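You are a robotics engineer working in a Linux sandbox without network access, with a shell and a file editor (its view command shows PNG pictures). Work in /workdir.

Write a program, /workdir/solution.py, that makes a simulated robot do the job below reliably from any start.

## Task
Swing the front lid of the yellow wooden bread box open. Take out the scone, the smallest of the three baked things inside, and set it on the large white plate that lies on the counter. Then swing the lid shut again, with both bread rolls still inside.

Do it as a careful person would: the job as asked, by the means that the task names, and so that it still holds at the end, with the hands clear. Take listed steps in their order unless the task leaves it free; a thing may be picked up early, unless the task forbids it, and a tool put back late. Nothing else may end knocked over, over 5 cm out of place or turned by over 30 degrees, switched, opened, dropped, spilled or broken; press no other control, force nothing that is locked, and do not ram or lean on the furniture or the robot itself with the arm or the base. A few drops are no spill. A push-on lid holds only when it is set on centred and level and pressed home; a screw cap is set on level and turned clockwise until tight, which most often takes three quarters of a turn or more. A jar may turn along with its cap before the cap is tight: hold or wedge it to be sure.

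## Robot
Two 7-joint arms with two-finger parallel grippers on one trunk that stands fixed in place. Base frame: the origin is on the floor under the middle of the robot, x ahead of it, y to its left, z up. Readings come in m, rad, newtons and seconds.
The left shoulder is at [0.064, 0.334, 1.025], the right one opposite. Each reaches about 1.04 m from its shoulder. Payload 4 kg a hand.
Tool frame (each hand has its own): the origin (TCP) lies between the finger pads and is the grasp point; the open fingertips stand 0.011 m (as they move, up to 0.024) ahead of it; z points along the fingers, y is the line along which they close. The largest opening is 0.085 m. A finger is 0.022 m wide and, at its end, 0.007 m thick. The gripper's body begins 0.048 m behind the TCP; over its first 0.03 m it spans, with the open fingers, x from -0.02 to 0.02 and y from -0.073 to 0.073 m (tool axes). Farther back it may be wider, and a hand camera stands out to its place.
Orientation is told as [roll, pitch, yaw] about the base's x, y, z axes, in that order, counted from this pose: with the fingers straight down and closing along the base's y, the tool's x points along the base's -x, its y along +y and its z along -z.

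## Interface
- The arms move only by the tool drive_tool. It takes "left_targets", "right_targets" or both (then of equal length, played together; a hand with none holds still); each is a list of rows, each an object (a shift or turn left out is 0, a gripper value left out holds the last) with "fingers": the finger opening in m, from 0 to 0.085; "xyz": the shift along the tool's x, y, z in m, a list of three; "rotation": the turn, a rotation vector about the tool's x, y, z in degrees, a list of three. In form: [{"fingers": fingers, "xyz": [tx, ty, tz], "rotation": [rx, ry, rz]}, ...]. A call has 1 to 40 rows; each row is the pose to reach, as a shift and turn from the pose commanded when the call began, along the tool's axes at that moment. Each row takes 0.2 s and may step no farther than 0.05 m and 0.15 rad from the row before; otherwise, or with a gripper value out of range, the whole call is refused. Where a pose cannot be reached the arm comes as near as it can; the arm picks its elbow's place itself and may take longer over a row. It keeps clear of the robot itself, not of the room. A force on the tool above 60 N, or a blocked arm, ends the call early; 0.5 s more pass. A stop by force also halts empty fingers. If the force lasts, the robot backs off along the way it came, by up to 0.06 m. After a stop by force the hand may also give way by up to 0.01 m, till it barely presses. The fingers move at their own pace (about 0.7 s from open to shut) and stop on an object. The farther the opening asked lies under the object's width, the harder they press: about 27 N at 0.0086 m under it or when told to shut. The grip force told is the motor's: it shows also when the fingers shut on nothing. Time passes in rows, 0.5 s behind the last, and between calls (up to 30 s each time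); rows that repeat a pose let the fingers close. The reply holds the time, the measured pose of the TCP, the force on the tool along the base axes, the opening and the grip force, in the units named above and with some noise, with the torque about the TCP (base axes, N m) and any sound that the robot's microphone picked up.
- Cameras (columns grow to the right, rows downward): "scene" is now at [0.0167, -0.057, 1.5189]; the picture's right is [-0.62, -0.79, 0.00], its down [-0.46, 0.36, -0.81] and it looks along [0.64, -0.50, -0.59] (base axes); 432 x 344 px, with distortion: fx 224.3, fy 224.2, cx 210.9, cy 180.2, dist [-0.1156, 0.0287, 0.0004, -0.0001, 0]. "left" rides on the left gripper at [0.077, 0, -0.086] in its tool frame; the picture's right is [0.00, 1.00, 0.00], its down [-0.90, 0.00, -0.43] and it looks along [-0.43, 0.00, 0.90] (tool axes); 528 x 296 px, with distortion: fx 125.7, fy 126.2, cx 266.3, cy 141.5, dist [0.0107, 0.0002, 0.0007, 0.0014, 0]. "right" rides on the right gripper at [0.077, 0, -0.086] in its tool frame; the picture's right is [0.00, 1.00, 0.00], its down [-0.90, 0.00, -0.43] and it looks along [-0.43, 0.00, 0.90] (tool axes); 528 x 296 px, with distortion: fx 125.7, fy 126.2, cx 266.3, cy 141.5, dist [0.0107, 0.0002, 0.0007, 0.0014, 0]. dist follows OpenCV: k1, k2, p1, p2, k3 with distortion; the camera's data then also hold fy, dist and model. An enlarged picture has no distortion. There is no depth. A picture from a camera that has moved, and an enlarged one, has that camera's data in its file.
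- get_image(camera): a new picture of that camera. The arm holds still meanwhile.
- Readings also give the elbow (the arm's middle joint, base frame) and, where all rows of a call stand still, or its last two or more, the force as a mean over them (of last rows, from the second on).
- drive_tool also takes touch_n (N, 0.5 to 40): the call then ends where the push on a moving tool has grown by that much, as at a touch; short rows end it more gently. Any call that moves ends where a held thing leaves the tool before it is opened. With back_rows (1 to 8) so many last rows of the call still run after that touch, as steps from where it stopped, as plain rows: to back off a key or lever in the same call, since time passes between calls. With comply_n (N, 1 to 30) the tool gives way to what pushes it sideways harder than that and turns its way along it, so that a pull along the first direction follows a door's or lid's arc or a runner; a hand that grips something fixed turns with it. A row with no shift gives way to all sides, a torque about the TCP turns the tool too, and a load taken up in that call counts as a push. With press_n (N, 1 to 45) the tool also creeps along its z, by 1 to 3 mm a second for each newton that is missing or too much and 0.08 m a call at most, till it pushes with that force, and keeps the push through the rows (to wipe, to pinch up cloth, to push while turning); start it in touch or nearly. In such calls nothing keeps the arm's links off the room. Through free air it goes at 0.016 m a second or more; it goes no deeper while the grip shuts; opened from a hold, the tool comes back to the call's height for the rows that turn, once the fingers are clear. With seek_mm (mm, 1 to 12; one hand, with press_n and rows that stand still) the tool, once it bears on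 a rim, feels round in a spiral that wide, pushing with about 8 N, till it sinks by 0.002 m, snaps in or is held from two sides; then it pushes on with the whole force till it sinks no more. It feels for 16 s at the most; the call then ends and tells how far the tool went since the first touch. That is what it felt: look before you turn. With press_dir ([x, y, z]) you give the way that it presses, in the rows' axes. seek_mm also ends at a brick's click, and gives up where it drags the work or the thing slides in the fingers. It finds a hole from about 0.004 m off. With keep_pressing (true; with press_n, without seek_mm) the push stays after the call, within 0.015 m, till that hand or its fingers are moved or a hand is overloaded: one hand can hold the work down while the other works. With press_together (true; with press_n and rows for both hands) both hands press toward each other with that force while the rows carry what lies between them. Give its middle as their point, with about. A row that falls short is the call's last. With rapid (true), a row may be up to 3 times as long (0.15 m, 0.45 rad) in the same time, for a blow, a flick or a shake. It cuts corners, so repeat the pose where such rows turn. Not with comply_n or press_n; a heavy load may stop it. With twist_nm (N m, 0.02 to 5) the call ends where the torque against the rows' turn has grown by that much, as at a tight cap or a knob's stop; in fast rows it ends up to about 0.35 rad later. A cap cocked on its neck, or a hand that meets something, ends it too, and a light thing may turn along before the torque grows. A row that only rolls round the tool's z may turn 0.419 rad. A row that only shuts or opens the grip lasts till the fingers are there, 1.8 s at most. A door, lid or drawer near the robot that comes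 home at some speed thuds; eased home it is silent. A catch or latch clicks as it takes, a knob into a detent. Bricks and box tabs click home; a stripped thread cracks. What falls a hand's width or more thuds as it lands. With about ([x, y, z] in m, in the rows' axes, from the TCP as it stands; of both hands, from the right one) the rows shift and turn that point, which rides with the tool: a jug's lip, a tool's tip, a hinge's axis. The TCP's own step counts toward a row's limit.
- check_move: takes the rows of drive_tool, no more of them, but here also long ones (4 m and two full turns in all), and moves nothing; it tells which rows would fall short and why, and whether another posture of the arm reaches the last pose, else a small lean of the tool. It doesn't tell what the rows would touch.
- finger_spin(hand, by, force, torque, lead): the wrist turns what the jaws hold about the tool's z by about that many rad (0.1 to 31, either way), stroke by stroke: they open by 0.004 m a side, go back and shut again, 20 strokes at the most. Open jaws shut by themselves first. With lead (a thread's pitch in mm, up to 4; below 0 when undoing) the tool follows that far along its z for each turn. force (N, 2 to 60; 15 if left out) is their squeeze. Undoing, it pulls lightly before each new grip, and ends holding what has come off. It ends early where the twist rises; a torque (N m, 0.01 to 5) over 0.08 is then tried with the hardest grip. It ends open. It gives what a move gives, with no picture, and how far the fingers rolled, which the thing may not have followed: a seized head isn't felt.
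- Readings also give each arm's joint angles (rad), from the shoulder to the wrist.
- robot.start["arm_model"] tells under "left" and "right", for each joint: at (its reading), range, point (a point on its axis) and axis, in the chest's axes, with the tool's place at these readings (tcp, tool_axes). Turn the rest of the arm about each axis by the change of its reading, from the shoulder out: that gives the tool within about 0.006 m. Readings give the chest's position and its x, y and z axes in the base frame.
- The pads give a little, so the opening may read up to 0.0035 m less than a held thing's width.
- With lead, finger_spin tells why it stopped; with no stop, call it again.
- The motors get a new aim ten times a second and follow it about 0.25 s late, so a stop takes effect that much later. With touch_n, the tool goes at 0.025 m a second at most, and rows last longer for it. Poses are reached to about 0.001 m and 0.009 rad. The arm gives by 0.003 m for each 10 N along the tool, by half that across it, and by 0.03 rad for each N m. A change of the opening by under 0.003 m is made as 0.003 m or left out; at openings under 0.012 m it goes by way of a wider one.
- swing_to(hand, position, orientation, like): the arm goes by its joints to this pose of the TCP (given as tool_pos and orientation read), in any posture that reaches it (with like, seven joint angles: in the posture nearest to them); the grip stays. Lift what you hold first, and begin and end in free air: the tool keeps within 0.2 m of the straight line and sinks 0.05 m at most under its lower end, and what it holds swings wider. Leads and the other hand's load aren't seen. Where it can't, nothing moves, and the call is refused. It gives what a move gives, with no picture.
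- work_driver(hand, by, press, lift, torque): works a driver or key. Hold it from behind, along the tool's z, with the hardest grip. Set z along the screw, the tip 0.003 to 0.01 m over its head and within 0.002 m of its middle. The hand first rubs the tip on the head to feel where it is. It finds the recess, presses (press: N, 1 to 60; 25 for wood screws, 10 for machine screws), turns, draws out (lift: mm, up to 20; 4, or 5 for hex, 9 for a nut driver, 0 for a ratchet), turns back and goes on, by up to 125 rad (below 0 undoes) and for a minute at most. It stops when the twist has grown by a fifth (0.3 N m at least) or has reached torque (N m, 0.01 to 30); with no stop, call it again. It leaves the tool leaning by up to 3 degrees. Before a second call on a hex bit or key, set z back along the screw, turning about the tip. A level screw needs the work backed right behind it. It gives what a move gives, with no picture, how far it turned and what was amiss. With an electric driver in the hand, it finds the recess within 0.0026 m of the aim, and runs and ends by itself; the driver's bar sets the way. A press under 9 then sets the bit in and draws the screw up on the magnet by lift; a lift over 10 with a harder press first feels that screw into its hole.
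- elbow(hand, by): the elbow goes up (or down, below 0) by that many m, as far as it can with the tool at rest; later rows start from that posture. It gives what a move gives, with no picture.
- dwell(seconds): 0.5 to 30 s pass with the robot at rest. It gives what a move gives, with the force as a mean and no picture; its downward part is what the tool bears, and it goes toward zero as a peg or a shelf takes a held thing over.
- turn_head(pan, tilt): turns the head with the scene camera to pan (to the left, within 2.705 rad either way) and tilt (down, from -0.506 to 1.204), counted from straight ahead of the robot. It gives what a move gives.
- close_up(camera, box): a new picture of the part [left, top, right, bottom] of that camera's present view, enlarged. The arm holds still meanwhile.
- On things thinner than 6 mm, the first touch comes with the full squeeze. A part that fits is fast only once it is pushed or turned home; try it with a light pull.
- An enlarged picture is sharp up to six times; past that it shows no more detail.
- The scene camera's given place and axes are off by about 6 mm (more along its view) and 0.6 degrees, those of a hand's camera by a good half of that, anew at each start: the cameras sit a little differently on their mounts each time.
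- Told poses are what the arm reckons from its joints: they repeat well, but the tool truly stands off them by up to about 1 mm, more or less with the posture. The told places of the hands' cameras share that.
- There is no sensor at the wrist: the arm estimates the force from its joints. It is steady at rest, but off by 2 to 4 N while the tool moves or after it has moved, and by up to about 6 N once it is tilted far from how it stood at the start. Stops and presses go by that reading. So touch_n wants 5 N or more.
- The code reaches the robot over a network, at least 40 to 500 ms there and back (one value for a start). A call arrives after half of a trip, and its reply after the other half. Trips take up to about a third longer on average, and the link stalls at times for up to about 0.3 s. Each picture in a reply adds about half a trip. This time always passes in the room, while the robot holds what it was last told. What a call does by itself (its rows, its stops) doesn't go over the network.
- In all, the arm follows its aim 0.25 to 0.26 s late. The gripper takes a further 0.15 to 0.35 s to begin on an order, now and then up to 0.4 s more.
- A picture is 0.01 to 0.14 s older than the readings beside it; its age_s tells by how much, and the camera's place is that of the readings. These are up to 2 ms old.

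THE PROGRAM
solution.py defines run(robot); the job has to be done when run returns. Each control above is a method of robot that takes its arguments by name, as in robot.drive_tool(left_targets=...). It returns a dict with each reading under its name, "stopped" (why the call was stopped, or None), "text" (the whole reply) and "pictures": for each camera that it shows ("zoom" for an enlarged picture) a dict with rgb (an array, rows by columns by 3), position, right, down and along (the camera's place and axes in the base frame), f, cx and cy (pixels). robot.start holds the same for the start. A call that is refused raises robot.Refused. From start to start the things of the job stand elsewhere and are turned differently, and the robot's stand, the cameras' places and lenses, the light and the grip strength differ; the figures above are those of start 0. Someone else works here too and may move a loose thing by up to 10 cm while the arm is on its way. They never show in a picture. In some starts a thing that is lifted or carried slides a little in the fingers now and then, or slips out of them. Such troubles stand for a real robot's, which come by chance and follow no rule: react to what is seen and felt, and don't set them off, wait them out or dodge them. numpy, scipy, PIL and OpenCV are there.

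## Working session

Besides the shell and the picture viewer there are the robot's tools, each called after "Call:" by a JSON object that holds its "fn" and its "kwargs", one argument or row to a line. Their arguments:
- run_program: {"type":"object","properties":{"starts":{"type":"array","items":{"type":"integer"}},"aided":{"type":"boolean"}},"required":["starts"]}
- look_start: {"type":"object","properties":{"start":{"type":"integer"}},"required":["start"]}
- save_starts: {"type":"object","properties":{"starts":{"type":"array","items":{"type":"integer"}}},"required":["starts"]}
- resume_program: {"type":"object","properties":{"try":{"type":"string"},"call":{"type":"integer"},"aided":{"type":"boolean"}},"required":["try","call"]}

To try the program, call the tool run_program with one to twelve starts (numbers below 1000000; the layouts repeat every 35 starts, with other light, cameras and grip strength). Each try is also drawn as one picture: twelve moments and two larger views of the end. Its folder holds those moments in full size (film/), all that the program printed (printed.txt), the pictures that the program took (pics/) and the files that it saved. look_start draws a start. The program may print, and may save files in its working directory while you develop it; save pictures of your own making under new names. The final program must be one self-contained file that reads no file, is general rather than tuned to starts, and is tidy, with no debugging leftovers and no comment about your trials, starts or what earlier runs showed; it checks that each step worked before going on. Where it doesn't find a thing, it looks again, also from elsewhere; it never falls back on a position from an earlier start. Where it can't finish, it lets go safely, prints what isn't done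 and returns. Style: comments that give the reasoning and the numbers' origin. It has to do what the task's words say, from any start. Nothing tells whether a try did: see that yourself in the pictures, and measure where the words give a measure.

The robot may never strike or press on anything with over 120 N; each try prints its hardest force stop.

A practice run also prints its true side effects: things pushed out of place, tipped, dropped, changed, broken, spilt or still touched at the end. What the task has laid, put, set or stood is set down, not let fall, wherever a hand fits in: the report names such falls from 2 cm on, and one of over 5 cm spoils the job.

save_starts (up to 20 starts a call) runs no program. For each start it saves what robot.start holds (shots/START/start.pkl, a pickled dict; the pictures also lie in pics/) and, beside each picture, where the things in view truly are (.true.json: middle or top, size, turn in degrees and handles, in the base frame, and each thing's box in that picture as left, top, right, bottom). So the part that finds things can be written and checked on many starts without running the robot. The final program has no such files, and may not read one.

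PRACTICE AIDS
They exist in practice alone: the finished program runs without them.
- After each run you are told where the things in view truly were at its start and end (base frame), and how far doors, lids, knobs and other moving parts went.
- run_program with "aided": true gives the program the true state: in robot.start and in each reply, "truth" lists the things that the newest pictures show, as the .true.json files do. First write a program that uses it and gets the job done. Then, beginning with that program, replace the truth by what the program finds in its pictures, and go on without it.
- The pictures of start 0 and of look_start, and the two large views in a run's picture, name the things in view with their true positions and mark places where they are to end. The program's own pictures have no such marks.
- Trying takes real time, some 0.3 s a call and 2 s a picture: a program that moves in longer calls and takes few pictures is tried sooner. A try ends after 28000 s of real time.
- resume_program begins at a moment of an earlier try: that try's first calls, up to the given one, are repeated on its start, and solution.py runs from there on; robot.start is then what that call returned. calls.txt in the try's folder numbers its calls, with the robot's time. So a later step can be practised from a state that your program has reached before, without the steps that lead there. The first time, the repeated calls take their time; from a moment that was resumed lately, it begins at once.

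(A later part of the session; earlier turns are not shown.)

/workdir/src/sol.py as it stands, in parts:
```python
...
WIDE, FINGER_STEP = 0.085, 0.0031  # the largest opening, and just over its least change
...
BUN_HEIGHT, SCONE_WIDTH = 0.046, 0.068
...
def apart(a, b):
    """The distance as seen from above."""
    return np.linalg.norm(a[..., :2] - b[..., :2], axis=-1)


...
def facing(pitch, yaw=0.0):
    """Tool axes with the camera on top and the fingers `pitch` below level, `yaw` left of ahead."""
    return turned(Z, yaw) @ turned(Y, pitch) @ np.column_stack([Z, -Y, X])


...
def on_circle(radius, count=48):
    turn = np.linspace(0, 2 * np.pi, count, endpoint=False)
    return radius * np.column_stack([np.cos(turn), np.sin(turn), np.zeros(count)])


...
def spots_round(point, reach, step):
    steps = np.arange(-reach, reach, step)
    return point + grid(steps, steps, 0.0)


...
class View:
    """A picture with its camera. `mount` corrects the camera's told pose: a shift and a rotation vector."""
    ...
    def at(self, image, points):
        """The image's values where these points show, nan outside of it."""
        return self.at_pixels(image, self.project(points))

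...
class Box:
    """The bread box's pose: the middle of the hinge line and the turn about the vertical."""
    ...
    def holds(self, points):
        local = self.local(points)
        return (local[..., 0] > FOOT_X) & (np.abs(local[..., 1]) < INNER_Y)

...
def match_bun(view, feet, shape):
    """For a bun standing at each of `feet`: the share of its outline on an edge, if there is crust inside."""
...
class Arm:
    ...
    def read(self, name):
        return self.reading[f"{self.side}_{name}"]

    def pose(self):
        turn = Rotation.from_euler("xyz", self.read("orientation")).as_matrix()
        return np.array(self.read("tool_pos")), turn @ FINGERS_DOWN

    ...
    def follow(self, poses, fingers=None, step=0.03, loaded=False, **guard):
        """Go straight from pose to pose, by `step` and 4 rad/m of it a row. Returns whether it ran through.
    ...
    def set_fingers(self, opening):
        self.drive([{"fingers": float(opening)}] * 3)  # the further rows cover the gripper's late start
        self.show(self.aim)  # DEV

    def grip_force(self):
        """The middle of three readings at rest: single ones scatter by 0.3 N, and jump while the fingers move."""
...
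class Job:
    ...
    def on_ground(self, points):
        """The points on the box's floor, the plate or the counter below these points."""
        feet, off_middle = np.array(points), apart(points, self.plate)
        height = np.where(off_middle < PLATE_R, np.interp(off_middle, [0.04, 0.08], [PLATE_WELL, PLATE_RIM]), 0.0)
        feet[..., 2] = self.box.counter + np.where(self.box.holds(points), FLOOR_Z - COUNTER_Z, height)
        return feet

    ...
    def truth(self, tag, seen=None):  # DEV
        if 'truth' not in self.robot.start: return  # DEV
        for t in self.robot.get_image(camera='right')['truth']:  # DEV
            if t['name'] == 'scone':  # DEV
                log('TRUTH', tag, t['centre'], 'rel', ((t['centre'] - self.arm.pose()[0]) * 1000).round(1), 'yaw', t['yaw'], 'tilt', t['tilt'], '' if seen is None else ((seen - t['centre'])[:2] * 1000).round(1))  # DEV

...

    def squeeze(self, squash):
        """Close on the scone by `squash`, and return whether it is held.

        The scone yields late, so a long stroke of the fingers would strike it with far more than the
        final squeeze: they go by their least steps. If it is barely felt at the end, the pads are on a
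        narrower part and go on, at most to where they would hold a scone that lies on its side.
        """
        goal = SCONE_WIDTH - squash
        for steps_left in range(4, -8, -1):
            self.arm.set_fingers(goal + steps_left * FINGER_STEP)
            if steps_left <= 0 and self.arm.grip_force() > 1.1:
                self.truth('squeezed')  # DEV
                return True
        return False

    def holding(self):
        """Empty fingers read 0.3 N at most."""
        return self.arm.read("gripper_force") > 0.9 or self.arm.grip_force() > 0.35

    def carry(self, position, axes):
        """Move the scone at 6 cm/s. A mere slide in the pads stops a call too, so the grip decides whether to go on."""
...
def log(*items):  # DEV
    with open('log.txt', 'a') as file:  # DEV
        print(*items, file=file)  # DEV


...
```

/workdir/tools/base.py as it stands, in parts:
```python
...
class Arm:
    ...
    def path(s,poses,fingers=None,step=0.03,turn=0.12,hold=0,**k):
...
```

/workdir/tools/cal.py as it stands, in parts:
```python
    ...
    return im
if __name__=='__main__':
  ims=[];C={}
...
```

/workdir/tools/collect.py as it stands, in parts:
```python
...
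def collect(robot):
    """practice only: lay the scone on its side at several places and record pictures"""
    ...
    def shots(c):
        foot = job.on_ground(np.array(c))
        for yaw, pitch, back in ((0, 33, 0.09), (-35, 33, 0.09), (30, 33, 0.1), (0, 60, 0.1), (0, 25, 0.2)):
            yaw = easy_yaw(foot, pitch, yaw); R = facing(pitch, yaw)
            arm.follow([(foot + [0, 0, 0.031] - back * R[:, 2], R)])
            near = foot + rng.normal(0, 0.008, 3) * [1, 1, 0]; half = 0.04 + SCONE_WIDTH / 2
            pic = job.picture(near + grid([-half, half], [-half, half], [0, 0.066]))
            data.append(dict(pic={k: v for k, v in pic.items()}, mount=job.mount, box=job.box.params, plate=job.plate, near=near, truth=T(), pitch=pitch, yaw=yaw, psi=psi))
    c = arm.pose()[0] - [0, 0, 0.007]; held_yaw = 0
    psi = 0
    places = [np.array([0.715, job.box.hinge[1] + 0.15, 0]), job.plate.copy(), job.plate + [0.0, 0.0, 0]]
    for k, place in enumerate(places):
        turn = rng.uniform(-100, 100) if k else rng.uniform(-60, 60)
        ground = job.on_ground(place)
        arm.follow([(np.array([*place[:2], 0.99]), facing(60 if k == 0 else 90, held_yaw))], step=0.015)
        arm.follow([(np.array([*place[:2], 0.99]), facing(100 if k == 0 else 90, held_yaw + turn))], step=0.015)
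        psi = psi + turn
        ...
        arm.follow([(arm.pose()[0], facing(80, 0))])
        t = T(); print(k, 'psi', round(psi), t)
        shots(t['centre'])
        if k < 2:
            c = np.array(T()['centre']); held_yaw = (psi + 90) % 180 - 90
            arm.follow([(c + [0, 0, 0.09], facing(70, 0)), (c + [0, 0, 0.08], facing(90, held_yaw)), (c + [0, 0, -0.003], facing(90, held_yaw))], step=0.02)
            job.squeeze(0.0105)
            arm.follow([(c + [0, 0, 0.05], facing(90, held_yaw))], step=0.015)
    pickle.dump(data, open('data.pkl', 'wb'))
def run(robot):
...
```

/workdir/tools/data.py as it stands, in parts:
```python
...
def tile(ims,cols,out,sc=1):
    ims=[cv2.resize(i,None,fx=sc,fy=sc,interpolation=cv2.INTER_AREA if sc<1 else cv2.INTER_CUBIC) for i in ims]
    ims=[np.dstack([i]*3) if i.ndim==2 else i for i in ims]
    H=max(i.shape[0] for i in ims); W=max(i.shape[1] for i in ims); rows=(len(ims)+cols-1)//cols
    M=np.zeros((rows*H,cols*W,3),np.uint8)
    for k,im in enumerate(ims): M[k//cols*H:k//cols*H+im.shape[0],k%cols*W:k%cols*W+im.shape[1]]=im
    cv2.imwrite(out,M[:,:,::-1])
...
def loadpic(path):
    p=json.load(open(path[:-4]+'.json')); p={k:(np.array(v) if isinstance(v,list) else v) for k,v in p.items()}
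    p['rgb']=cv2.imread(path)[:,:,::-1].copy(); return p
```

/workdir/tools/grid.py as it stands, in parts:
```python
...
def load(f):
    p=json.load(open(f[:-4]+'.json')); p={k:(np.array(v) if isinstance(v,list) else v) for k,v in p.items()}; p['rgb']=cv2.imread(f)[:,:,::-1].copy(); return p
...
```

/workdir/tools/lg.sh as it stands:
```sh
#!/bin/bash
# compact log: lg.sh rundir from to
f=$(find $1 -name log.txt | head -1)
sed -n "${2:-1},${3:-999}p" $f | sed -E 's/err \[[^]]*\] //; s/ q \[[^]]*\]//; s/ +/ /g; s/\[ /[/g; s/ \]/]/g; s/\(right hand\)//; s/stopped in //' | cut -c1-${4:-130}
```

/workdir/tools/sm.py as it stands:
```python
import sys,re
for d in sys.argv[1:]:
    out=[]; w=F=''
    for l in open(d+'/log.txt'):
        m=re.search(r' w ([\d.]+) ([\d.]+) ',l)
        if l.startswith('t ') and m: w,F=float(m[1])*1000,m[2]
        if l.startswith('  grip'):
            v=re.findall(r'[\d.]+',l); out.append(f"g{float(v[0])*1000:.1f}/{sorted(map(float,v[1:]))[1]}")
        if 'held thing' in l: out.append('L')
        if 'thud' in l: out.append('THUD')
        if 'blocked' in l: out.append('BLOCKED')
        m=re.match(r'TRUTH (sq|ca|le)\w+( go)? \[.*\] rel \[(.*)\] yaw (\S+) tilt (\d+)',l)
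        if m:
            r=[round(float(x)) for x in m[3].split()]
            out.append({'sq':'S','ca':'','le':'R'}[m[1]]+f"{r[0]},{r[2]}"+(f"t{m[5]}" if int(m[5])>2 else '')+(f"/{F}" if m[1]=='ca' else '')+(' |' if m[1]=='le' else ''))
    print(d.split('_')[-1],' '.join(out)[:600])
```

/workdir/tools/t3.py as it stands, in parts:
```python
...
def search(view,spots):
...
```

```bash
cd /workdir && python tools/sm.py runs/035_start*; for s in 16 21; do tail -9 runs/035_start$s/log.txt | sed -E 's/ +/ /g' | cut -c1-210; done; tools/lg.sh runs/035_start16 24 56 110
```

```text
start16 L g59.2/2.9 S10,-12 11,-12/2.1 R11,-12 | L g58.9/1.0 L g55.2/2.0 S2,-4 2,-4/1.4 2,-4/1.6
start21 g60.7/2.0 S9,-12 14,-13/1.8 R14,-13 | L g58.8/2.3 S1,-5 1,-4/2.7 1,-4/2.3
TRUTH carry [0.905, -0.155, 0.984] rel [ 2. -0.6 -4.1] yaw -82.0 tilt 2 
t 105.6 [ 0.7492 -0.1553 0.989 ] err [ 0.2 -0.5 0.9] F [-2.2, -0.5, 2.1] w 0.0552 1.6 q [ 0.61 0.64 0.3 1.83 -0.63 -0.42 0.26] 
TRUTH carry [0.751, -0.155, 0.985] rel [ 1.8 0.3 -4. ] yaw -82.0 tilt 2 
t 109.0 [ 0.7149 -0.1019 0.9893] err [-0.1 0.2 -0.7] F [-0.1, -0.5, 1.3] w 0.0552 1.2 q [ 0.95 0.83 1.09 1.28 -0.76 0.92 0.1 ] 
t 112.3 [ 0.7131 -0.1022 0.9892] err [-1.9 -0.1 -0.8] F [-0.2, -0.2, 1.0] w 0.0552 1.3 q [ 0.35 1.17 0.94 0.04 -0.94 1.92 -0.47] ['right hand out of reach, approached as far as the arm can: row 11 (row 11: join
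t 115.0 [ 0.7146 -0.1018 0.9473] err [-0.4 0.3 2.4] F [0.0, -0.6, 4.4] w 0.0552 2.7 q [ 0.49 1.13 0.96 0.41 -0.87 1.74 -0.3 ] 
t 117.1 [ 0.7148 -0.1019 0.9458] err [-0.2 0.2 0.9] F [1.2, -0.6, 2.2] w 0.0853 0.1 q [ 0.49 1.13 0.96 0.41 -0.87 1.73 -0.3 ] 
t 119.0 [ 0.7128 -0.1034 0.9963] err [ -0.1 -0.4 -19.5] F [0.0, 0.0, 0.1] w 0.0853 0.2 q [ 0.35 1.16 0.91 0.03 -0.91 1.93 -0.47] ['right hand out of reach, approached as far as the arm can: row 3 (row 3: joint 
t 120.5 [ 0.7106 -0.1035 1.0056] err [ -2.3 -0.5 -10.2] F [1.2, -1.0, 0.5] w 0.0853 0.0 q [ 0.35 1.14 0.91 0.02 -0.91 1.94 -0.48] ['right hand out of reach, approached as far as the arm can: row 1 (row 1: joint
TRUTH carry [0.906, -0.15, 0.985] rel [ 0.6 -1. -4.2] yaw -79.0 tilt 1 
t 88.2 [ 0.7484 -0.1492 0.9894] err [0.2 0.4 0.2] F [-0.1, -1.2, -1.1] w 0.0583 2.3 q [ 0.59 0.63 0.26 1.82 -0.67 -0.42 0.32] 
TRUTH carry [0.749, -0.15, 0.985] rel [ 0.6 -0.8 -4.4] yaw -79.0 tilt 1 
t 91.2 [ 0.7149 -0.0991 0.9893] err [-0.1 0.2 -0.7] F [-0.5, -0.2, -1.1] w 0.0583 1.9 q [ 0.96 0.84 1.1 1.29 -0.79 0.92 0.11] 
t 94.7 [ 0.7137 -0.1003 0.9896] err [-1.3 -1. -0.4] F [0.3, -2.2, -0.8] w 0.0583 1.9 q [ 0.35 1.17 1.18 0.04 -1.2 1.93 -0.81] ['right hand out of reach, approached as far as the arm can: row 13 (row 13: joint 4
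t 97.1 [ 0.7144 -0.099 0.9469] err [-0.6 0.3 1.2] F [-2.4, -1.2, 2.3] w 0.0588 3.5 q [ 0.52 1.18 1.3 0.42 -1.2 1.8 -0.6 ] 
t 99.0 [ 0.7145 -0.0989 0.946 ] err [-0.5 0.4 0.3] F [-1.5, -0.7, 0.6] w 0.0852 0.1 q [ 0.52 1.18 1.3 0.42 -1.2 1.8 -0.6 ] 
t 100.7 [ 0.7123 -0.1017 0.9979] err [ -0.9 0.1 -18. ] F [0.7, -1.9, -0.4] w 0.0852 0.1 q [ 0.35 1.16 1.23 0.03 -1.25 1.94 -0.81] ['right hand out of reach, approached as far as the arm can: row 3 (row 3: joint
t 102.0 [ 0.7111 -0.1023 1.0062] err [-2.1 -0.5 -9.7] F [0.8, -0.5, 0.2] w 0.0852 0.1 q [ 0.35 1.14 1.23 0.03 -1.25 1.94 -0.81] ['right hand out of reach, approached as far as the arm can: row 1 (row 1: joint 4
TRUTH see [0.97, -0.14, 0.954] rel [92.5 15.6 -33.9] yaw -90.0 tilt 0 [-0.9 -2.1]
t 51.3 [0.9633 -0.1423 0.9648] F [-2.1, -0.6, 2.2] w 0.0853 0.0 
t 53.2 [0.9633 -0.1428 0.9649] F [-2.1, -0.3, 2.1] w 0.0725 0.4 
t 54.6 [0.9633 -0.1427 0.9649] F [-2.0, -0.3, 2.2] w 0.0691 0.6 
t 56.1 [0.9631 -0.1428 0.965] F [-2.4, -0.6, 2.1] w 0.0667 0.6 
t 58.2 [0.9629 -0.1428 0.9652] F [-1.9, -0.9, 2.2] w 0.0645 0.9 row 3 : the held thing left the tool 
t 60.0 [0.9626 -0.1428 0.9656] F [-2.1, -0.5, 2.5] w 0.0592 3.2 
 grip 0.0592 [2.9, 2.0, 3.0]
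TRUTH squeezed [0.973, -0.142, 0.954] rel [10.3 0.8 -11.6] yaw -91.0 tilt 0 
t 66.6 [0.8908 -0.154 0.9657] F [0.5, -0.7, 3.9] w 0.0592 2.1 
TRUTH carry [0.902, -0.153, 0.954] rel [11.2 1. -11.7] yaw -89.0 tilt 1 
TRUTH let go [0.902, -0.153, 0.954] rel [11.2 1. -11.7] yaw -89.0 tilt 1 
t 69.8 [0.8909 -0.154 0.9657] F [0.3, -0.7, 3.7] w 0.0853 0.0 
t 71.3 [0.8048 -0.1674 0.9887] F [1.2, -0.4, 2.6] w 0.0853 0.0 
 scone 0.04 [0.8988 -0.155 0.9289] 0.84
TRUTH see [0.902, -0.153, 0.954] rel [97.2 14.4 -34.7] yaw -89.0 tilt 0 [-3.2 -2.]
t 73.9 [0.8233 -0.1541 0.9991] F [-1.3, -0.9, 1.9] w 0.0849 0.0 
 scone 0.04 [0.8978 -0.153 0.9289] 0.84
TRUTH see [0.902, -0.153, 0.954] rel [78.7 1.1 -45.1] yaw -89.0 tilt 0 [-4.2 0.]
t 79.4 [0.9023 -0.1547 0.96] F [-2.7, -1.3, 2.6] w 0.0853 0.1 
t 81.3 [0.9029 -0.1538 0.9608] F [-2.4, -2.2, 2.3] w 0.0701 0.0 
t 82.8 [0.9028 -0.1537 0.9609] F [-2.4, -2.0, 3.0] w 0.0673 0.5 
t 85.0 [0.9025 -0.154 0.96] F [-2.5, -2.4, 4.0] w 0.0635 1.5 
t 86.7 [0.9025 -0.1542 0.9599] F [-1.6, -1.9, 3.4] w 0.0605 1.4 
t 89.0 [0.9027 -0.1542 0.9592] F [-1.3, -1.1, 2.8] w 0.0589 1.3 row 3 : the held thing left the tool 
 grip 0.0589 [1.3, 0.9, 1.0]
t 95.3 [0.9026 -0.1544 0.9581] F [-0.8, 0.2, 1.2] w 0.0552 1.3 row 3 : the held thing left the tool 
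 grip 0.0552 [1.7, 2.2, 2.0]
TRUTH squeezed [0.905, -0.155, 0.954] rel [2.4 -0.6 -4.2] yaw -82.0 tilt 2 
t 101.4 [0.903 -0.1544 0.9881] F [-2.7, -0.8, 1.5] w 0.0552 1.4 
TRUTH carry [0.905, -0.155, 0.984] rel [2. -0.6 -4.1] yaw -82.0 tilt 2 
t 105.6 [0.7492 -0.1553 0.989] F [-2.2, -0.5, 2.1] w 0.0552 1.6 
TRUTH carry [0.751, -0.155, 0.985] rel [1.8 0.3 -4.] yaw -82.0 tilt 2 
```

```bash
cd /workdir && python - <<'EOF'
import re,glob,numpy as np
for d in sorted(glob.glob('runs/02[57]_start*')+glob.glob('runs/031_*')+glob.glob('runs/035_*'),key=lambda d:int(d.split('start')[1])):
    L=[l for l in open(d+'/log.txt')]
    T=[(float(l.split()[1]),)+tuple(map(float,re.search(r' w ([\d.]+) ([\d.]+) ',l).groups()))+('held' in l,l) for l in L if l.startswith('t ')]
    knob=[(w,f) for t,w,f,_,_ in T if 0.012<w<0.022]
    ev=0
    for a,b in zip(T,T[1:]):
        pa=np.array(re.search(r'\[(.*?)\]',a[4])[1].split(),float); pb=np.array(re.search(r'\[(.*?)\]',b[4])[1].split(),float)
        if b[3] and np.linalg.norm(pa-pb)<0.004: ev+=1
    c=[float(l.split()[1]) for l in open(d+'/calls.txt') if 'dwell' in l][:3]
    print(d[5:],'knob',[f for w,f in knob][:4],'w',knob[0][0],'trip %.2f'%(np.diff(c).mean()-1),'events',ev)
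EOF
```

```text
025_start0 knob [18.7, 18.7, 19.0, 18.8] w 0.0176 trip 0.15 events 0
027_start2 knob [25.1, 25.5, 25.9, 20.0] w 0.0175 trip 0.10 events 0
027_start3 knob [27.1, 27.9, 27.7, 24.6] w 0.0177 trip 0.10 events 0
027_start4 knob [23.9, 23.8, 23.7, 22.0] w 0.0177 trip 0.25 events 0
025_start5 knob [17.5, 17.9, 17.4, 17.7] w 0.0175 trip 0.20 events 1
031_start5 knob [18.3, 18.0, 17.6, 19.9] w 0.0175 trip 0.20 events 0
025_start6 knob [24.1, 23.7, 24.5, 28.1] w 0.0175 trip 0.35 events 0
027_start7 knob [25.2, 25.8, 26.5] w 0.0175 trip 0.15 events 1
031_start7 knob [26.3, 25.9, 26.0, 26.3] w 0.0175 trip 0.15 events 0
027_start10 knob [28.1, 28.1, 28.1, 42.2] w 0.0177 trip 0.15 events 1
027_start11 knob [23.4, 23.2, 23.4, 21.2] w 0.0175 trip 0.35 events 0
027_start13 knob [28.1, 28.5, 28.3, 27.0] w 0.0176 trip 0.10 events 0
031_start13 knob [28.4, 28.9, 28.2, 27.8] w 0.0176 trip 0.05 events 0
027_start14 knob [15.6, 15.7, 15.1, 14.4] w 0.0176 trip 0.25 events 0
031_start15 knob [18.2, 18.5, 17.8, 17.6] w 0.0176 trip 0.10 events 1
031_start16 knob [19.6, 19.4, 20.2, 20.2] w 0.0177 trip 0.40 events 4
035_start16 knob [19.4, 19.9, 20.1] w 0.0177 trip 0.35 events 3
031_start17 knob [18.7, 18.7, 20.0, 20.1] w 0.0176 trip 0.30 events 1
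031_start18 knob [24.8, 24.5, 24.6, 24.0] w 0.0175 trip 0.15 events 1
031_start19 knob [23.5, 23.1, 23.5, 26.4] w 0.0176 trip 0.10 events 0
031_start20 knob [17.7, 18.2, 17.9, 20.0] w 0.0175 trip 0.30 events 0
031_start21 knob [23.9, 23.6, 23.1, 23.4] w 0.0175 trip 0.15 events 0
035_start21 knob [23.7, 23.4, 22.7] w 0.0175 trip 0.15 events 1
025_start31 knob [18.6, 18.4, 18.3, 20.6] w 0.0175 trip 0.05 events 1
```

```bash
cd /workdir && grep -n -E " (8[6-9]|9[0-9]|10[01])\.[0-9] s" runs/035_start16/calls.txt | tr '\n' ' '; cat > solution.py <<'EOF'
def run(robot):
    robot.drive_tool(right_targets=[{'fingers':0.085}]*3)
    robot.close_up(camera='right',box=[206,140,326,250])
EOF
```

```text
47:47 86.7 s drive_tool 48:48 89.0 s drive_tool 49:49 90.4 s dwell 50:50 91.7 s dwell 51:51 93.1 s dwell 52:52 95.3 s drive_tool 53:53 96.7 s dwell 54:54 98.0 s dwell 55:55 99.4 s dwell 56:56 99.8 s get_image 57:57 101.4 s drive_tool 58:58 101.8 s get_image 
```

Call:
{"fn": "resume_program", "kwargs": {
  "try": "035_start16",
  "call": 51
}}

```text
start 16: the program ran to its end; ended at 96 s after 2 calls; force stops 0; side effects: none; picture: runs/036_start16/film.png
truly, at the start (base frame, m): bread box lid middle [0.878, -0.25, 1.016], turned to -0.0 degrees (shut 0.0, open 50.0); supper plate middle [0.64, -0.374, 0.921], turned 74.0 degrees; front right burner grate middle [0.61, 0.232, 0.932], turned -90.0 degrees; front right burner knob middle [0.442, 0.17, 0.838], turned to 0.0 degrees (shut 0.0, open 200.0); back right burner knob middle [0.442, 0.248, 0.838], turned to 0.0 degrees (shut 0.0, open 200.0)
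truly, at the end (base frame, m): bread box lid middle [0.979, -0.25, 1.068], turned to 49.6 degrees (shut 0.0, open 50.0); scone middle [0.904, -0.154, 0.954], turned -83.0 degrees; supper plate middle [0.64, -0.374, 0.921], turned 74.0 degrees; bread roll middle [0.97, -0.251, 0.953]; bread box middle [0.949, -0.25, 1.001], turned -90.0 degrees; butter dish middle [0.99, -0.117, 1.095], turned -86.0 degrees; butter dish cover middle [0.99, -0.117, 1.131], turned -86.0 degrees; creamer middle [0.985, -0.215, 1.131], turned -90.0 degrees; bread roll middle [0.97, -0.361, 0.953]; toothpick jar middle [1.0, -0.28, 1.134], turned -90.0 degrees; fire extinguisher middle [1.032, -0.009, 1.148], turned -90.0 degrees; honey bottle middle [0.99, -0.37, 1.163], turned -90.0 degrees; extinguisher lever middle [1.032, -0.023, 1.277], turned to -0.0 degrees (shut 0.0, open 14.0); corner chest top drawer middle [0.685, -0.399, 0.752], slid to 0.0 (shut 0.0, open 0.4); back right burner grate middle [0.835, 0.232, 0.932], turned -90.0 degrees; left toaster lever middle [0.886, -0.546, 1.046], slid to -0.0 (shut 0.0, open 0.066)
truly, parts that move: bread box lid turns from 0 (shut) to 50 (open) degrees: -0 at the start, -0 to 49.6 on the way, 49.6 at the end; front right burner knob turns from 0 (shut) to 200 (open) degrees: 0 at the start, 0 to 0 on the way, 0 at the end; back right burner knob turns from 0 (shut) to 200 (open) degrees: 0 at the start, 0 to 0 on the way, 0 at the end; left toaster lever slides from 0 (shut) to 66 (open) mm: -0 at the start, -0 to -0 on the way, -0 at the end; toast shade dial turns from 0 (shut) to 240 (open) degrees: 0 at the start, 0 to 0 on the way, 0 at the end; corner chest top drawer slides from 0 (shut) to 400 (open) mm: 0 at the start, 0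 to 0 on the way, 0 at the end; right cancel key slides from 0 (shut) to 3 (open) mm: -0 at the start, -0 to -0 on the way, -0 at the end; right toaster lever slides from 0 (shut) to 66 (open) mm: -0 at the start, -0 to -0 on the way, -0 at the end
```

Call:
{"fn": "resume_program", "kwargs": {
  "try": "035_start16",
  "call": 58
}}

```text
start 16: the program ran to its end; ended at 105 s after 2 calls; force stops 0; side effects: biscuit broken; scone was let fall 2 cm into its place; picture: runs/037_start16/film.png
truly, at the start (base frame, m): bread box lid middle [0.878, -0.25, 1.016], turned to -0.0 degrees (shut 0.0, open 50.0); supper plate middle [0.64, -0.374, 0.921], turned 74.0 degrees; front right burner grate middle [0.61, 0.232, 0.932], turned -90.0 degrees; front right burner knob middle [0.442, 0.17, 0.838], turned to 0.0 degrees (shut 0.0, open 200.0); back right burner knob middle [0.442, 0.248, 0.838], turned to 0.0 degrees (shut 0.0, open 200.0)
truly, at the end (base frame, m): bread box lid middle [0.979, -0.25, 1.068], turned to 49.6 degrees (shut 0.0, open 50.0); scone middle [0.908, -0.152, 0.954], turned -78.0 degrees; supper plate middle [0.64, -0.374, 0.921], turned 74.0 degrees; bread roll middle [0.97, -0.251, 0.953]; bread box middle [0.949, -0.25, 1.001], turned -90.0 degrees; butter dish middle [0.99, -0.117, 1.095], turned -86.0 degrees; butter dish cover middle [0.99, -0.117, 1.131], turned -86.0 degrees; creamer middle [0.985, -0.215, 1.131], turned -90.0 degrees; toothpick jar middle [1.0, -0.28, 1.134], turned -90.0 degrees; bread roll middle [0.97, -0.361, 0.953]; fire extinguisher middle [1.032, -0.009, 1.148], turned -90.0 degrees; honey bottle middle [0.99, -0.37, 1.163], turned -90.0 degrees; extinguisher lever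 middle [1.032, -0.023, 1.277], turned to -0.0 degrees (shut 0.0, open 14.0); back right burner grate middle [0.835, 0.232, 0.932], turned -90.0 degrees; left toaster lever middle [0.886, -0.546, 1.046], slid to -0.0 (shut 0.0, open 0.066); corner chest top drawer middle [0.685, -0.399, 0.752], slid to 0.0 (shut 0.0, open 0.4)
truly, parts that move: bread box lid turns from 0 (shut) to 50 (open) degrees: -0 at the start, -0 to 49.6 on the way, 49.6 at the end; front right burner knob turns from 0 (shut) to 200 (open) degrees: 0 at the start, 0 to 0 on the way, 0 at the end; back right burner knob turns from 0 (shut) to 200 (open) degrees: 0 at the start, 0 to 0 on the way, 0 at the end; extinguisher lever turns from 0 (shut) to 14 (open) degrees: -0 at the start, -0 to -0 on the way, -0 at the end; corner chest top drawer slides from 0 (shut) to 400 (open) mm: 0 at the start, 0 to 0 on the way, 0 at the end; left toaster lever slides from 0 (shut) to 66 (open) mm: -0 at the start, -0 to -0 on the way, -0 at the end
```

```bash
cd /workdir && python - <<'EOF'
s=open('src/sol.py').read()
a=s.index('    def squeeze(self, squash):'); b=s.index('    def holding(self):')
s=s[:a]+'''    def squeeze(self, squash):
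        """Close on the scone by `squash`, and return whether it is held.

        The scone yields late, so a long stroke of the fingers would strike it with far more than the
        final squeeze: they go by their least steps. If they feel nothing at the end, the scone may lie
        on its side and be narrower. Then they go on until they feel it, and one step more.
        """
        openings = SCONE_WIDTH - squash + FINGER_STEP * np.arange(4, -8, -1)
        for opening in openings[:5]:
            self.arm.set_fingers(opening)
        felt = self.arm.grip_force() > 0.55
        for opening in openings[5:] if not felt else ():
            self.arm.set_fingers(opening)
            if felt:
                break
            felt = self.arm.grip_force() > 0.55
        self.truth('squeezed')  # DEV
        return felt

'''+s[b:]
open('src/sol.py','w').write(s)
s=open('tools/collect.py').read()
a=s.index("    c = arm.pose()[0] - [0, 0, 0.007]"); b=s.index("    pickle.dump")
s=s[:a]+'''    psi = 0; held_yaw = 0
    places = [job.plate.copy(), job.plate + [0.02, 0.17, 0], job.plate + [0.0, 0.0, 0], job.plate + [0.1, 0.13, 0]]
    try:
      for k, place in enumerate(places):
        turn = rng.uniform(-110, 110) if k else 0
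        ground = job.on_ground(place); pitch = 90 if k else 112
        arm.follow([(np.array([*place[:2], 0.98]), facing(60 if k == 0 else 90, held_yaw))], step=0.015)
        arm.follow([(np.array([*place[:2], 0.98]), facing(pitch, held_yaw + turn))], step=0.015)
        psi = psi + turn
        arm.follow([(ground + [0, 0, 0.031 if k else 0.036], arm.pose()[1])], step=0.005)
        arm.set_fingers(WIDE); arm.follow([(arm.pose()[0] + 0.06 * Z, arm.pose()[1])])
        arm.follow([(arm.pose()[0], facing(70, 0))])
        t = T(); print(k, 'psi', round(psi), t['centre'], t['yaw'], t['tilt'])
        shots(t['centre'])
        if t['tilt'] < 50: break
        if k < 3:
            c = np.array(T()['centre']); held_yaw = (psi + 90) % 180 - 90
            arm.follow([(c + [0, 0, 0.07], facing(70, 0)), (c + [0, 0, 0.06], facing(90, held_yaw)), (c + [0, 0, -0.003], facing(90, held_yaw))], step=0.02)
            job.squeeze(0.0105)
            arm.follow([(np.array([*c[:2], 0.98]), facing(90, held_yaw))], step=0.015)
    except Exception as e: print(repr(e))
'''+s[b:]
open('tools/collect.py','w').write(s)
EOF
cat src/sol.py tools/collect.py > solution.py
```

```text
(no output)
```

Call:
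{"fn": "run_program", "kwargs": {
  "starts": [19,13],
  "aided": true
}}

```text
start 19: the program ran to its end; ended at 267 s after 207 calls; force stops 0; side effects: none; picture: runs/038_start19/film.png
truly, at the start (base frame, m): bread box lid middle [0.878, -0.25, 1.016], turned to -0.0 degrees (shut 0.0, open 50.0); supper plate middle [0.598, -0.358, 0.921], turned -127.0 degrees; front right burner knob middle [0.442, 0.17, 0.838], turned to 0.0 degrees (shut 0.0, open 200.0); front right burner grate middle [0.61, 0.232, 0.932], turned -90.0 degrees; back right burner knob middle [0.442, 0.248, 0.838], turned to 0.0 degrees (shut 0.0, open 200.0)
truly, at the end (base frame, m): bread box lid middle [0.978, -0.25, 1.068], turned to 48.9 degrees (shut 0.0, open 50.0); scone middle [0.702, -0.209, 0.943], turned -5.0 degrees; supper plate middle [0.598, -0.358, 0.921], turned -127.0 degrees; corner chest top drawer middle [0.685, -0.399, 0.752], slid to 0.0 (shut 0.0, open 0.4); front right burner grate middle [0.61, 0.232, 0.932], turned -90.0 degrees; back right burner knob middle [0.442, 0.248, 0.838], turned to 0.0 degrees (shut 0.0, open 200.0); front right burner knob middle [0.442, 0.17, 0.838], turned to 0.0 degrees (shut 0.0, open 200.0)
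truly, parts that move: bread box lid turns from 0 (shut) to 50 (open) degrees: -0 at the start, -0 to 49 on the way, 48.9 at the end; front right burner knob turns from 0 (shut) to 200 (open) degrees: 0 at the start, 0 to 0 on the way, 0 at the end; back right burner knob turns from 0 (shut) to 200 (open) degrees: 0 at the start, 0 to 0 on the way, 0 at the end; left cancel key slides from 0 (shut) to 3 (open) mm: -0 at the start, -0 to -0 on the way, -0 at the end; left toaster lever slides from 0 (shut) to 66 (open) mm: -0 at the start, -0 to -0 on the way, -0 at the end; toast shade dial turns from 0 (shut) to 240 (open) degrees: 0 at the start, 0 to 0 on the way, 0 at the end; corner chest top drawer slides from 0 (shut) to 400 (open) mm: 0 at the start, 0 to 0 on the way, 0 at the end; right cancel key slides from 0 (shut) to 3 (open) mm: -0 at the start, -0 to -0 on the way, -0 at the end
0 psi 0 [0.595, -0.345, 0.948] -94.0 90
1 psi -98 [0.626, -0.176, 0.943] 166.0 120
2 psi -7 [0.602, -0.341, 0.948] -103.0 120
3 psi 92 [0.702, -0.209, 0.943] -5.0 120

start 13: the program ran to its end; ended at 255 s after 210 calls; force stops 0; side effects: none; picture: runs/038_start13/film.png
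truly, at the start (base frame, m): bread box lid middle [0.878, -0.25, 1.016], turned to -0.0 degrees (shut 0.0, open 50.0); supper plate middle [0.628, -0.412, 0.921], turned -79.0 degrees; front right burner knob middle [0.442, 0.17, 0.838], turned to 0.0 degrees (shut 0.0, open 200.0); front right burner grate middle [0.61, 0.232, 0.932], turned -90.0 degrees; back right burner knob middle [0.442, 0.248, 0.838], turned to 0.0 degrees (shut 0.0, open 200.0)
truly, at the end (base frame, m): bread box lid middle [0.978, -0.25, 1.068], turned to 49.1 degrees (shut 0.0, open 50.0); scone middle [0.716, -0.275, 0.933], turned -135.0 degrees; supper plate middle [0.628, -0.412, 0.921], turned -79.0 degrees; corner chest top drawer middle [0.685, -0.399, 0.752], slid to 0.0 (shut 0.0, open 0.4); left cancel key middle [0.822, -0.555, 0.955], slid to -0.0 (shut 0.0, open 0.003); front right burner grate middle [0.61, 0.232, 0.932], turned -90.0 degrees; back right burner knob middle [0.442, 0.248, 0.838], turned to 0.0 degrees (shut 0.0, open 200.0); toast shade dial middle [0.815, -0.605, 0.96], turned to 0.0 degrees (shut 0.0, open 240.0); bread roll middle [0.97, -0.25, 0.953]; left toaster lever middle [0.886, -0.546, 1.046], slid to -0.0 (shut 0.0, open 0.066); bread box middle [0.95, -0.25, 1.001], turned -90.0 degrees; bread roll middle [0.97, -0.36, 0.953]; front right burner knob middle [0.442, 0.17, 0.838], turned to 0.0 degrees (shut 0.0, open 200.0)
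truly, parts that move: bread box lid turns from 0 (shut) to 50 (open) degrees: -0 at the start, -0 to 49.1 on the way, 49.1 at the end; front right burner knob turns from 0 (shut) to 200 (open) degrees: 0 at the start, 0 to 0 on the way, 0 at the end; back right burner knob turns from 0 (shut) to 200 (open) degrees: 0 at the start, 0 to 0 on the way, 0 at the end; left cancel key slides from 0 (shut) to 3 (open) mm: -0 at the start, -0 to -0 on the way, -0 at the end; left toaster lever slides from 0 (shut) to 66 (open) mm: -0 at the start, -0 to -0 on the way, -0 at the end; toast shade dial turns from 0 (shut) to 240 (open) degrees: 0 at the start, 0 to 0 on the way, 0 at the end; corner chest top drawer slides from 0 (shut) to 400 (open) mm: 0 at the start, 0 to 0 on the way, 0 at the end; right cancel key slides from 0 (shut) to 3 (open) mm: -0 at the start, -0 to -0 on the way, -0 at the end
0 psi 0 [0.599, -0.427, 0.947] -89.0 87
1 psi 27 [0.63, -0.237, 0.933] -104.0 171
2 psi 81 [0.619, -0.407, 0.938] -49.0 171
3 psi -5 [0.716, -0.275, 0.933] -135.0 171
```

```bash
cd /workdir && cat > tools/t20.py <<'EOF'
import sys,pickle,glob,importlib.util,numpy as np,cv2
spec=importlib.util.spec_from_file_location('sol','src/sol.py'); S=importlib.util.module_from_spec(spec); spec.loader.exec_module(S); S.log=lambda *a:None
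from types import SimpleNamespace as NS
D=[]
for f in sorted(glob.glob('runs/*/data.pkl')): D+=pickle.load(open(f,'rb'))
def job(d):
    j=S.Job.__new__(S.Job); j.box=S.Box(d['box']); j.plate=d['plate']; j.mount=d['mount']; j.rolls=[]; return j
if __name__=='__main__':
    ims=[]
    for i,d in enumerate(D):
        j=job(d); v=S.View(d['pic'],d['mount'])
        feet=j.on_ground(S.spots_round(d['near'],0.04,0.003)); m=S.match_bun(v,feet,S.SCONE); b=feet[m.argmax()]
        t=d['truth']; e=((b-t['centre'])[:2]*1000).round()
        im=cv2.resize(np.ascontiguousarray(d['pic']['rgb'][...,::-1]),(264,148)); cv2.putText(im,f"{i} t{t['tilt']} {m.max():.2f} {e}",(3,12),0,0.42,(0,255,0),1); ims.append(im)
    cv2.imwrite('/tmp/t.png',np.vstack([np.hstack(ims[k:k+5]) for k in range(0,len(ims)//5*5,5)]))
EOF
python tools/t20.py
```

```text
Traceback (most recent call last):
  File "/workdir/tools/t20.py", line 11, in <module>
    j=job(d); v=S.View(d['pic'],d['mount'])
  File "/workdir/tools/t20.py", line 7, in job
    j=S.Job.__new__(S.Job); j.box=S.Box(d['box']); j.plate=d['plate']; j.mount=d['mount']; j.rolls=[]; return j
                                        ~^^^^^^^
TypeError: string indices must be integers, not 'str'
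```

View /tmp/t.png

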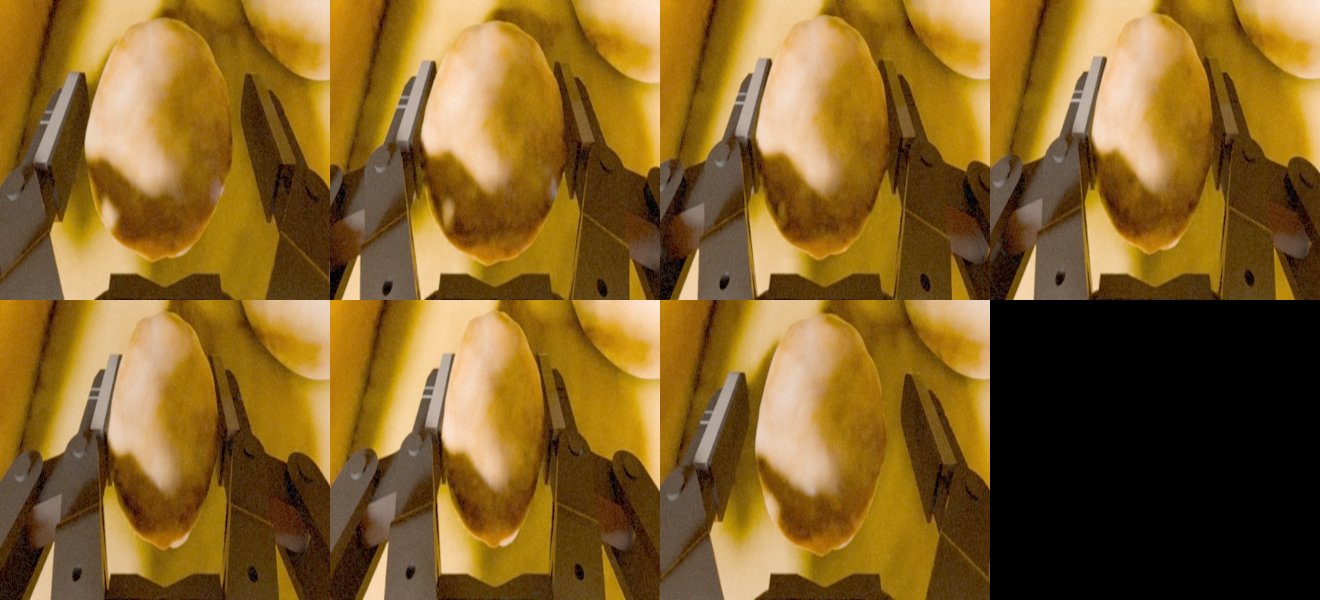

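```bash
cd /workdir && sed -i "s#runs/\*/data.pkl#runs/0[3-9][0-9]_*/data.pkl#" tools/t20.py && python tools/t20.py && echo ok
```

```text
ok
```

View /tmp/t.png

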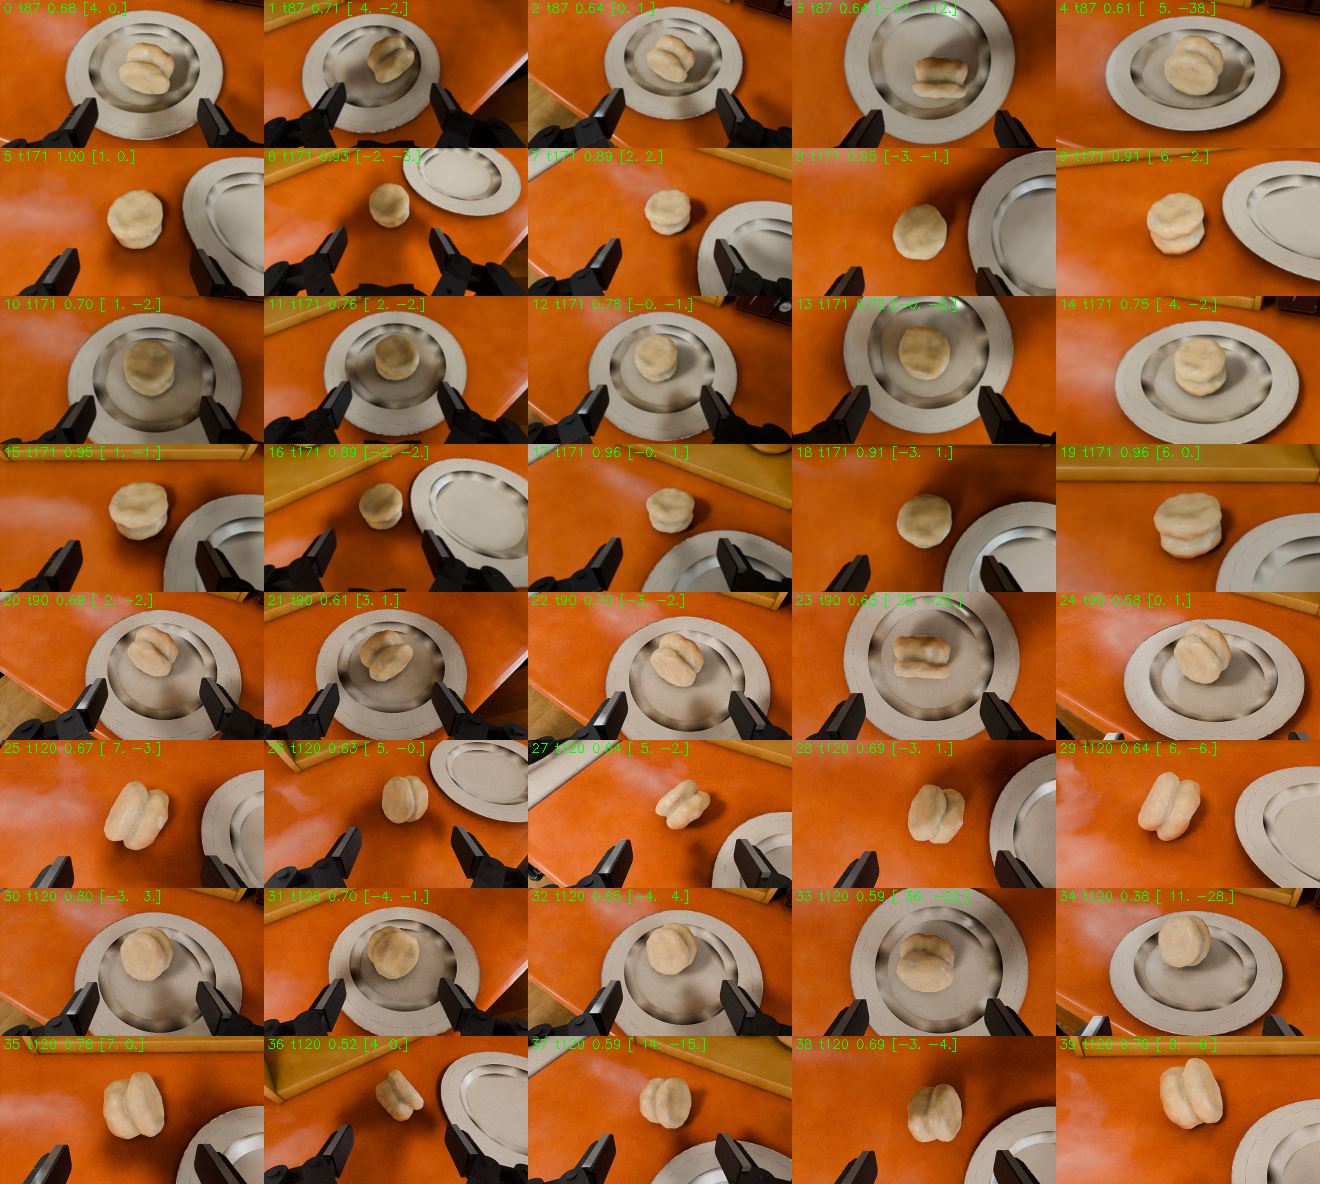

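```bash
cd /workdir && cat > tools/t21.py <<'EOF'
# build a data set of (picture, truth) from the aided runs: each 'TRUTH see' follows the last zoom before a get_image
import sys,re,glob,json,pickle,numpy as np
sys.path.insert(0,'tools')
from data import loadpic
out=[]
for d in sorted(glob.glob('runs/025_*')+glob.glob('runs/027_*')+glob.glob('runs/031_*')):
    L=open(d+'/log.txt').read().split('\n')
    b=[l for l in L if l.startswith('box')][0]; v=[np.array(x.split(),float) for x in re.findall(r'\[(.*?)\]',b)]
    zooms=sorted(glob.glob(d+'/pics/*_zoom.png'),key=lambda f:int(f.split('/')[-1].split('_')[0]))
    # zooms in order: front pictures ('box','refit','  next') and scone matches ('  scone')
    k=0; pend=[]; plate=None; ok=True
    for l in L:
        if l.startswith('plate') and float(l.split()[3])>0.3: plate=np.array([*map(float,l.split()[1:3]),v[0][2]-0.017])
        if l.startswith(('box','refit','  next')): k+=1
        if l.startswith('  scone'):
            pend.append((k,float(l.split()[1]),np.array(re.search(r'\[(.*?)\]',l)[1].split(),float),float(l.split()[-1]))); k+=1
        if l.startswith('TRUTH see'):
            c=np.array(eval(re.search(r'\[.*?\]',l)[0])); tilt=int(re.search(r'tilt (\d+)',l)[1])
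            for kk,reach,found,score in pend:
                if kk<len(zooms) and reach<0.1: out.append(dict(file=zooms[kk],mount=v[1],box=v[0],plate=plate,found=found,score=score,truth=dict(centre=c,tilt=tilt)))
            pend=[]
    if k!=len(zooms): print(d,k,len(zooms))
for o in out: o['pic']=loadpic(o['file'])
pickle.dump(out,open('tools/seen.pkl','wb')); print(len(out))
EOF
sed -n 1,25p tools/data.py; python tools/t21.py
```

```text
import pickle,glob,numpy as np,cv2
def loadall(pat='runs/009_start*'):
    out={}
    for d in sorted(glob.glob(pat)):
        D=pickle.load(open(glob.glob(d+'/**/data.pkl',recursive=True)[0],'rb'))
        out[int(d.split('start')[1])]=D
    return out
def pic(r): return list(r['pictures'].values())[0]
def tile(ims,cols,out,sc=1):
    ims=[cv2.resize(i,None,fx=sc,fy=sc,interpolation=cv2.INTER_AREA if sc<1 else cv2.INTER_CUBIC) for i in ims]
    ims=[np.dstack([i]*3) if i.ndim==2 else i for i in ims]
    H=max(i.shape[0] for i in ims); W=max(i.shape[1] for i in ims); rows=(len(ims)+cols-1)//cols
    M=np.zeros((rows*H,cols*W,3),np.uint8)
    for k,im in enumerate(ims): M[k//cols*H:k//cols*H+im.shape[0],k%cols*W:k%cols*W+im.shape[1]]=im
    cv2.imwrite(out,M[:,:,::-1])
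import json
def loadpic(path):
    p=json.load(open(path[:-4]+'.json')); p={k:(np.array(v) if isinstance(v,list) else v) for k,v in p.items()}
    p['rgb']=cv2.imread(path)[:,:,::-1].copy(); return p
253
```

```bash
cd /workdir && cat > tools/t22.py <<'EOF'
import sys; sys.path.insert(0,'tools')
from t20 import *
E=pickle.load(open('tools/seen.pkl','rb'))
ALL=[d for d in E if d['plate'] is not None]+D
def where(d):
    j=job(d); c=np.array(d['truth']['centre'])
    return 'box' if j.box.holds(c) else 'plate' if S.apart(c,d['plate'])<0.1 else 'counter'
if __name__=='__main__':
  seen=set()
  for d in ALL:
    if where(d)!='plate': continue
    name=d.get('file','x/D%.3f'%d['plate'][1]).split('/')[1]
    if name in seen: continue
    seen.add(name)
    v=S.View(d['pic'],d['mount']); c=np.array(d['truth']['centre'])
    def st(P): 
        a=v.at(v.pale,P); a=a[np.isfinite(a)&(v.at(v.red,P)>50)]; return np.percentile(a,[5,50,95]).round(2)
    print(name[3:],'scone',st(c+np.vstack([S.on_circle(r) for r in (0.008,0.016,0.024)])),'well',st(d['plate']+np.vstack([S.on_circle(r)+[0,0,h] for r,h in ((0.06,0.002),(0.07,0.008))])[np.tile(np.abs(S.on_circle(1)[:,0])<0.6,2)]),'rim',st(d['plate']+S.on_circle(0.1)+[0,0,0.016])[1])
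EOF
python tools/t22.py
```

```text
_start0 scone [0.14 0.29 0.45] well [0.48 0.69 0.76] rim 0.75
_start31 scone [0.13 0.28 0.42] well [0.58 0.66 0.74] rim 0.75
_start5 scone [0.22 0.38 0.5 ] well [0.45 0.78 0.83] rim 0.83
_start6 scone [0.25 0.41 0.56] well [0.54 0.68 0.8 ] rim 0.8
_start10 scone [0.27 0.43 0.55] well [0.64 0.77 0.83] rim 0.82
_start11 scone [0.16 0.31 0.47] well [0.47 0.65 0.72] rim 0.72
_start13 scone [0.24 0.38 0.52] well [0.66 0.76 0.81] rim 0.82
_start14 scone [0.19 0.35 0.48] well [0.59 0.71 0.8 ] rim 0.81
_start2 scone [0.21 0.35 0.48] well [0.56 0.72 0.77] rim 0.79
_start3 scone [0.21 0.35 0.49] well [0.58 0.71 0.79] rim 0.81
_start4 scone [0.24 0.39 0.51] well [0.67 0.8  0.85] rim 0.84
_start13 scone [0.23 0.38 0.51] well [0.66 0.75 0.81] rim 0.82
_start15 scone [0.18 0.32 0.46] well [0.46 0.67 0.71] rim 0.72
_start16 scone [0.27 0.43 0.58] well [0.58 0.77 0.8 ] rim 0.8
_start17 scone [0.32 0.46 0.6 ] well [0.48 0.74 0.8 ] rim 0.81
_start18 scone [0.16 0.33 0.47] well [0.48 0.67 0.75] rim 0.76
_start19 scone [0.26 0.37 0.49] well [0.58 0.72 0.77] rim 0.78
_start20 scone [0.21 0.37 0.52] well [0.63 0.78 0.83] rim 0.85
_start21 scone [0.21 0.35 0.48] well [0.62 0.72 0.79] rim 0.8
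_start5 scone [0.23 0.38 0.53] well [0.41 0.76 0.82] rim 0.82
_start7 scone [0.08 0.22 0.37] well [0.44 0.54 0.64] rim 0.68
.407 scone [0.45 0.62 0.71] well [0.49 0.67 0.77] rim 0.82
.342 scone [0.4  0.6  0.68] well [0.54 0.72 0.77] rim 0.71
```

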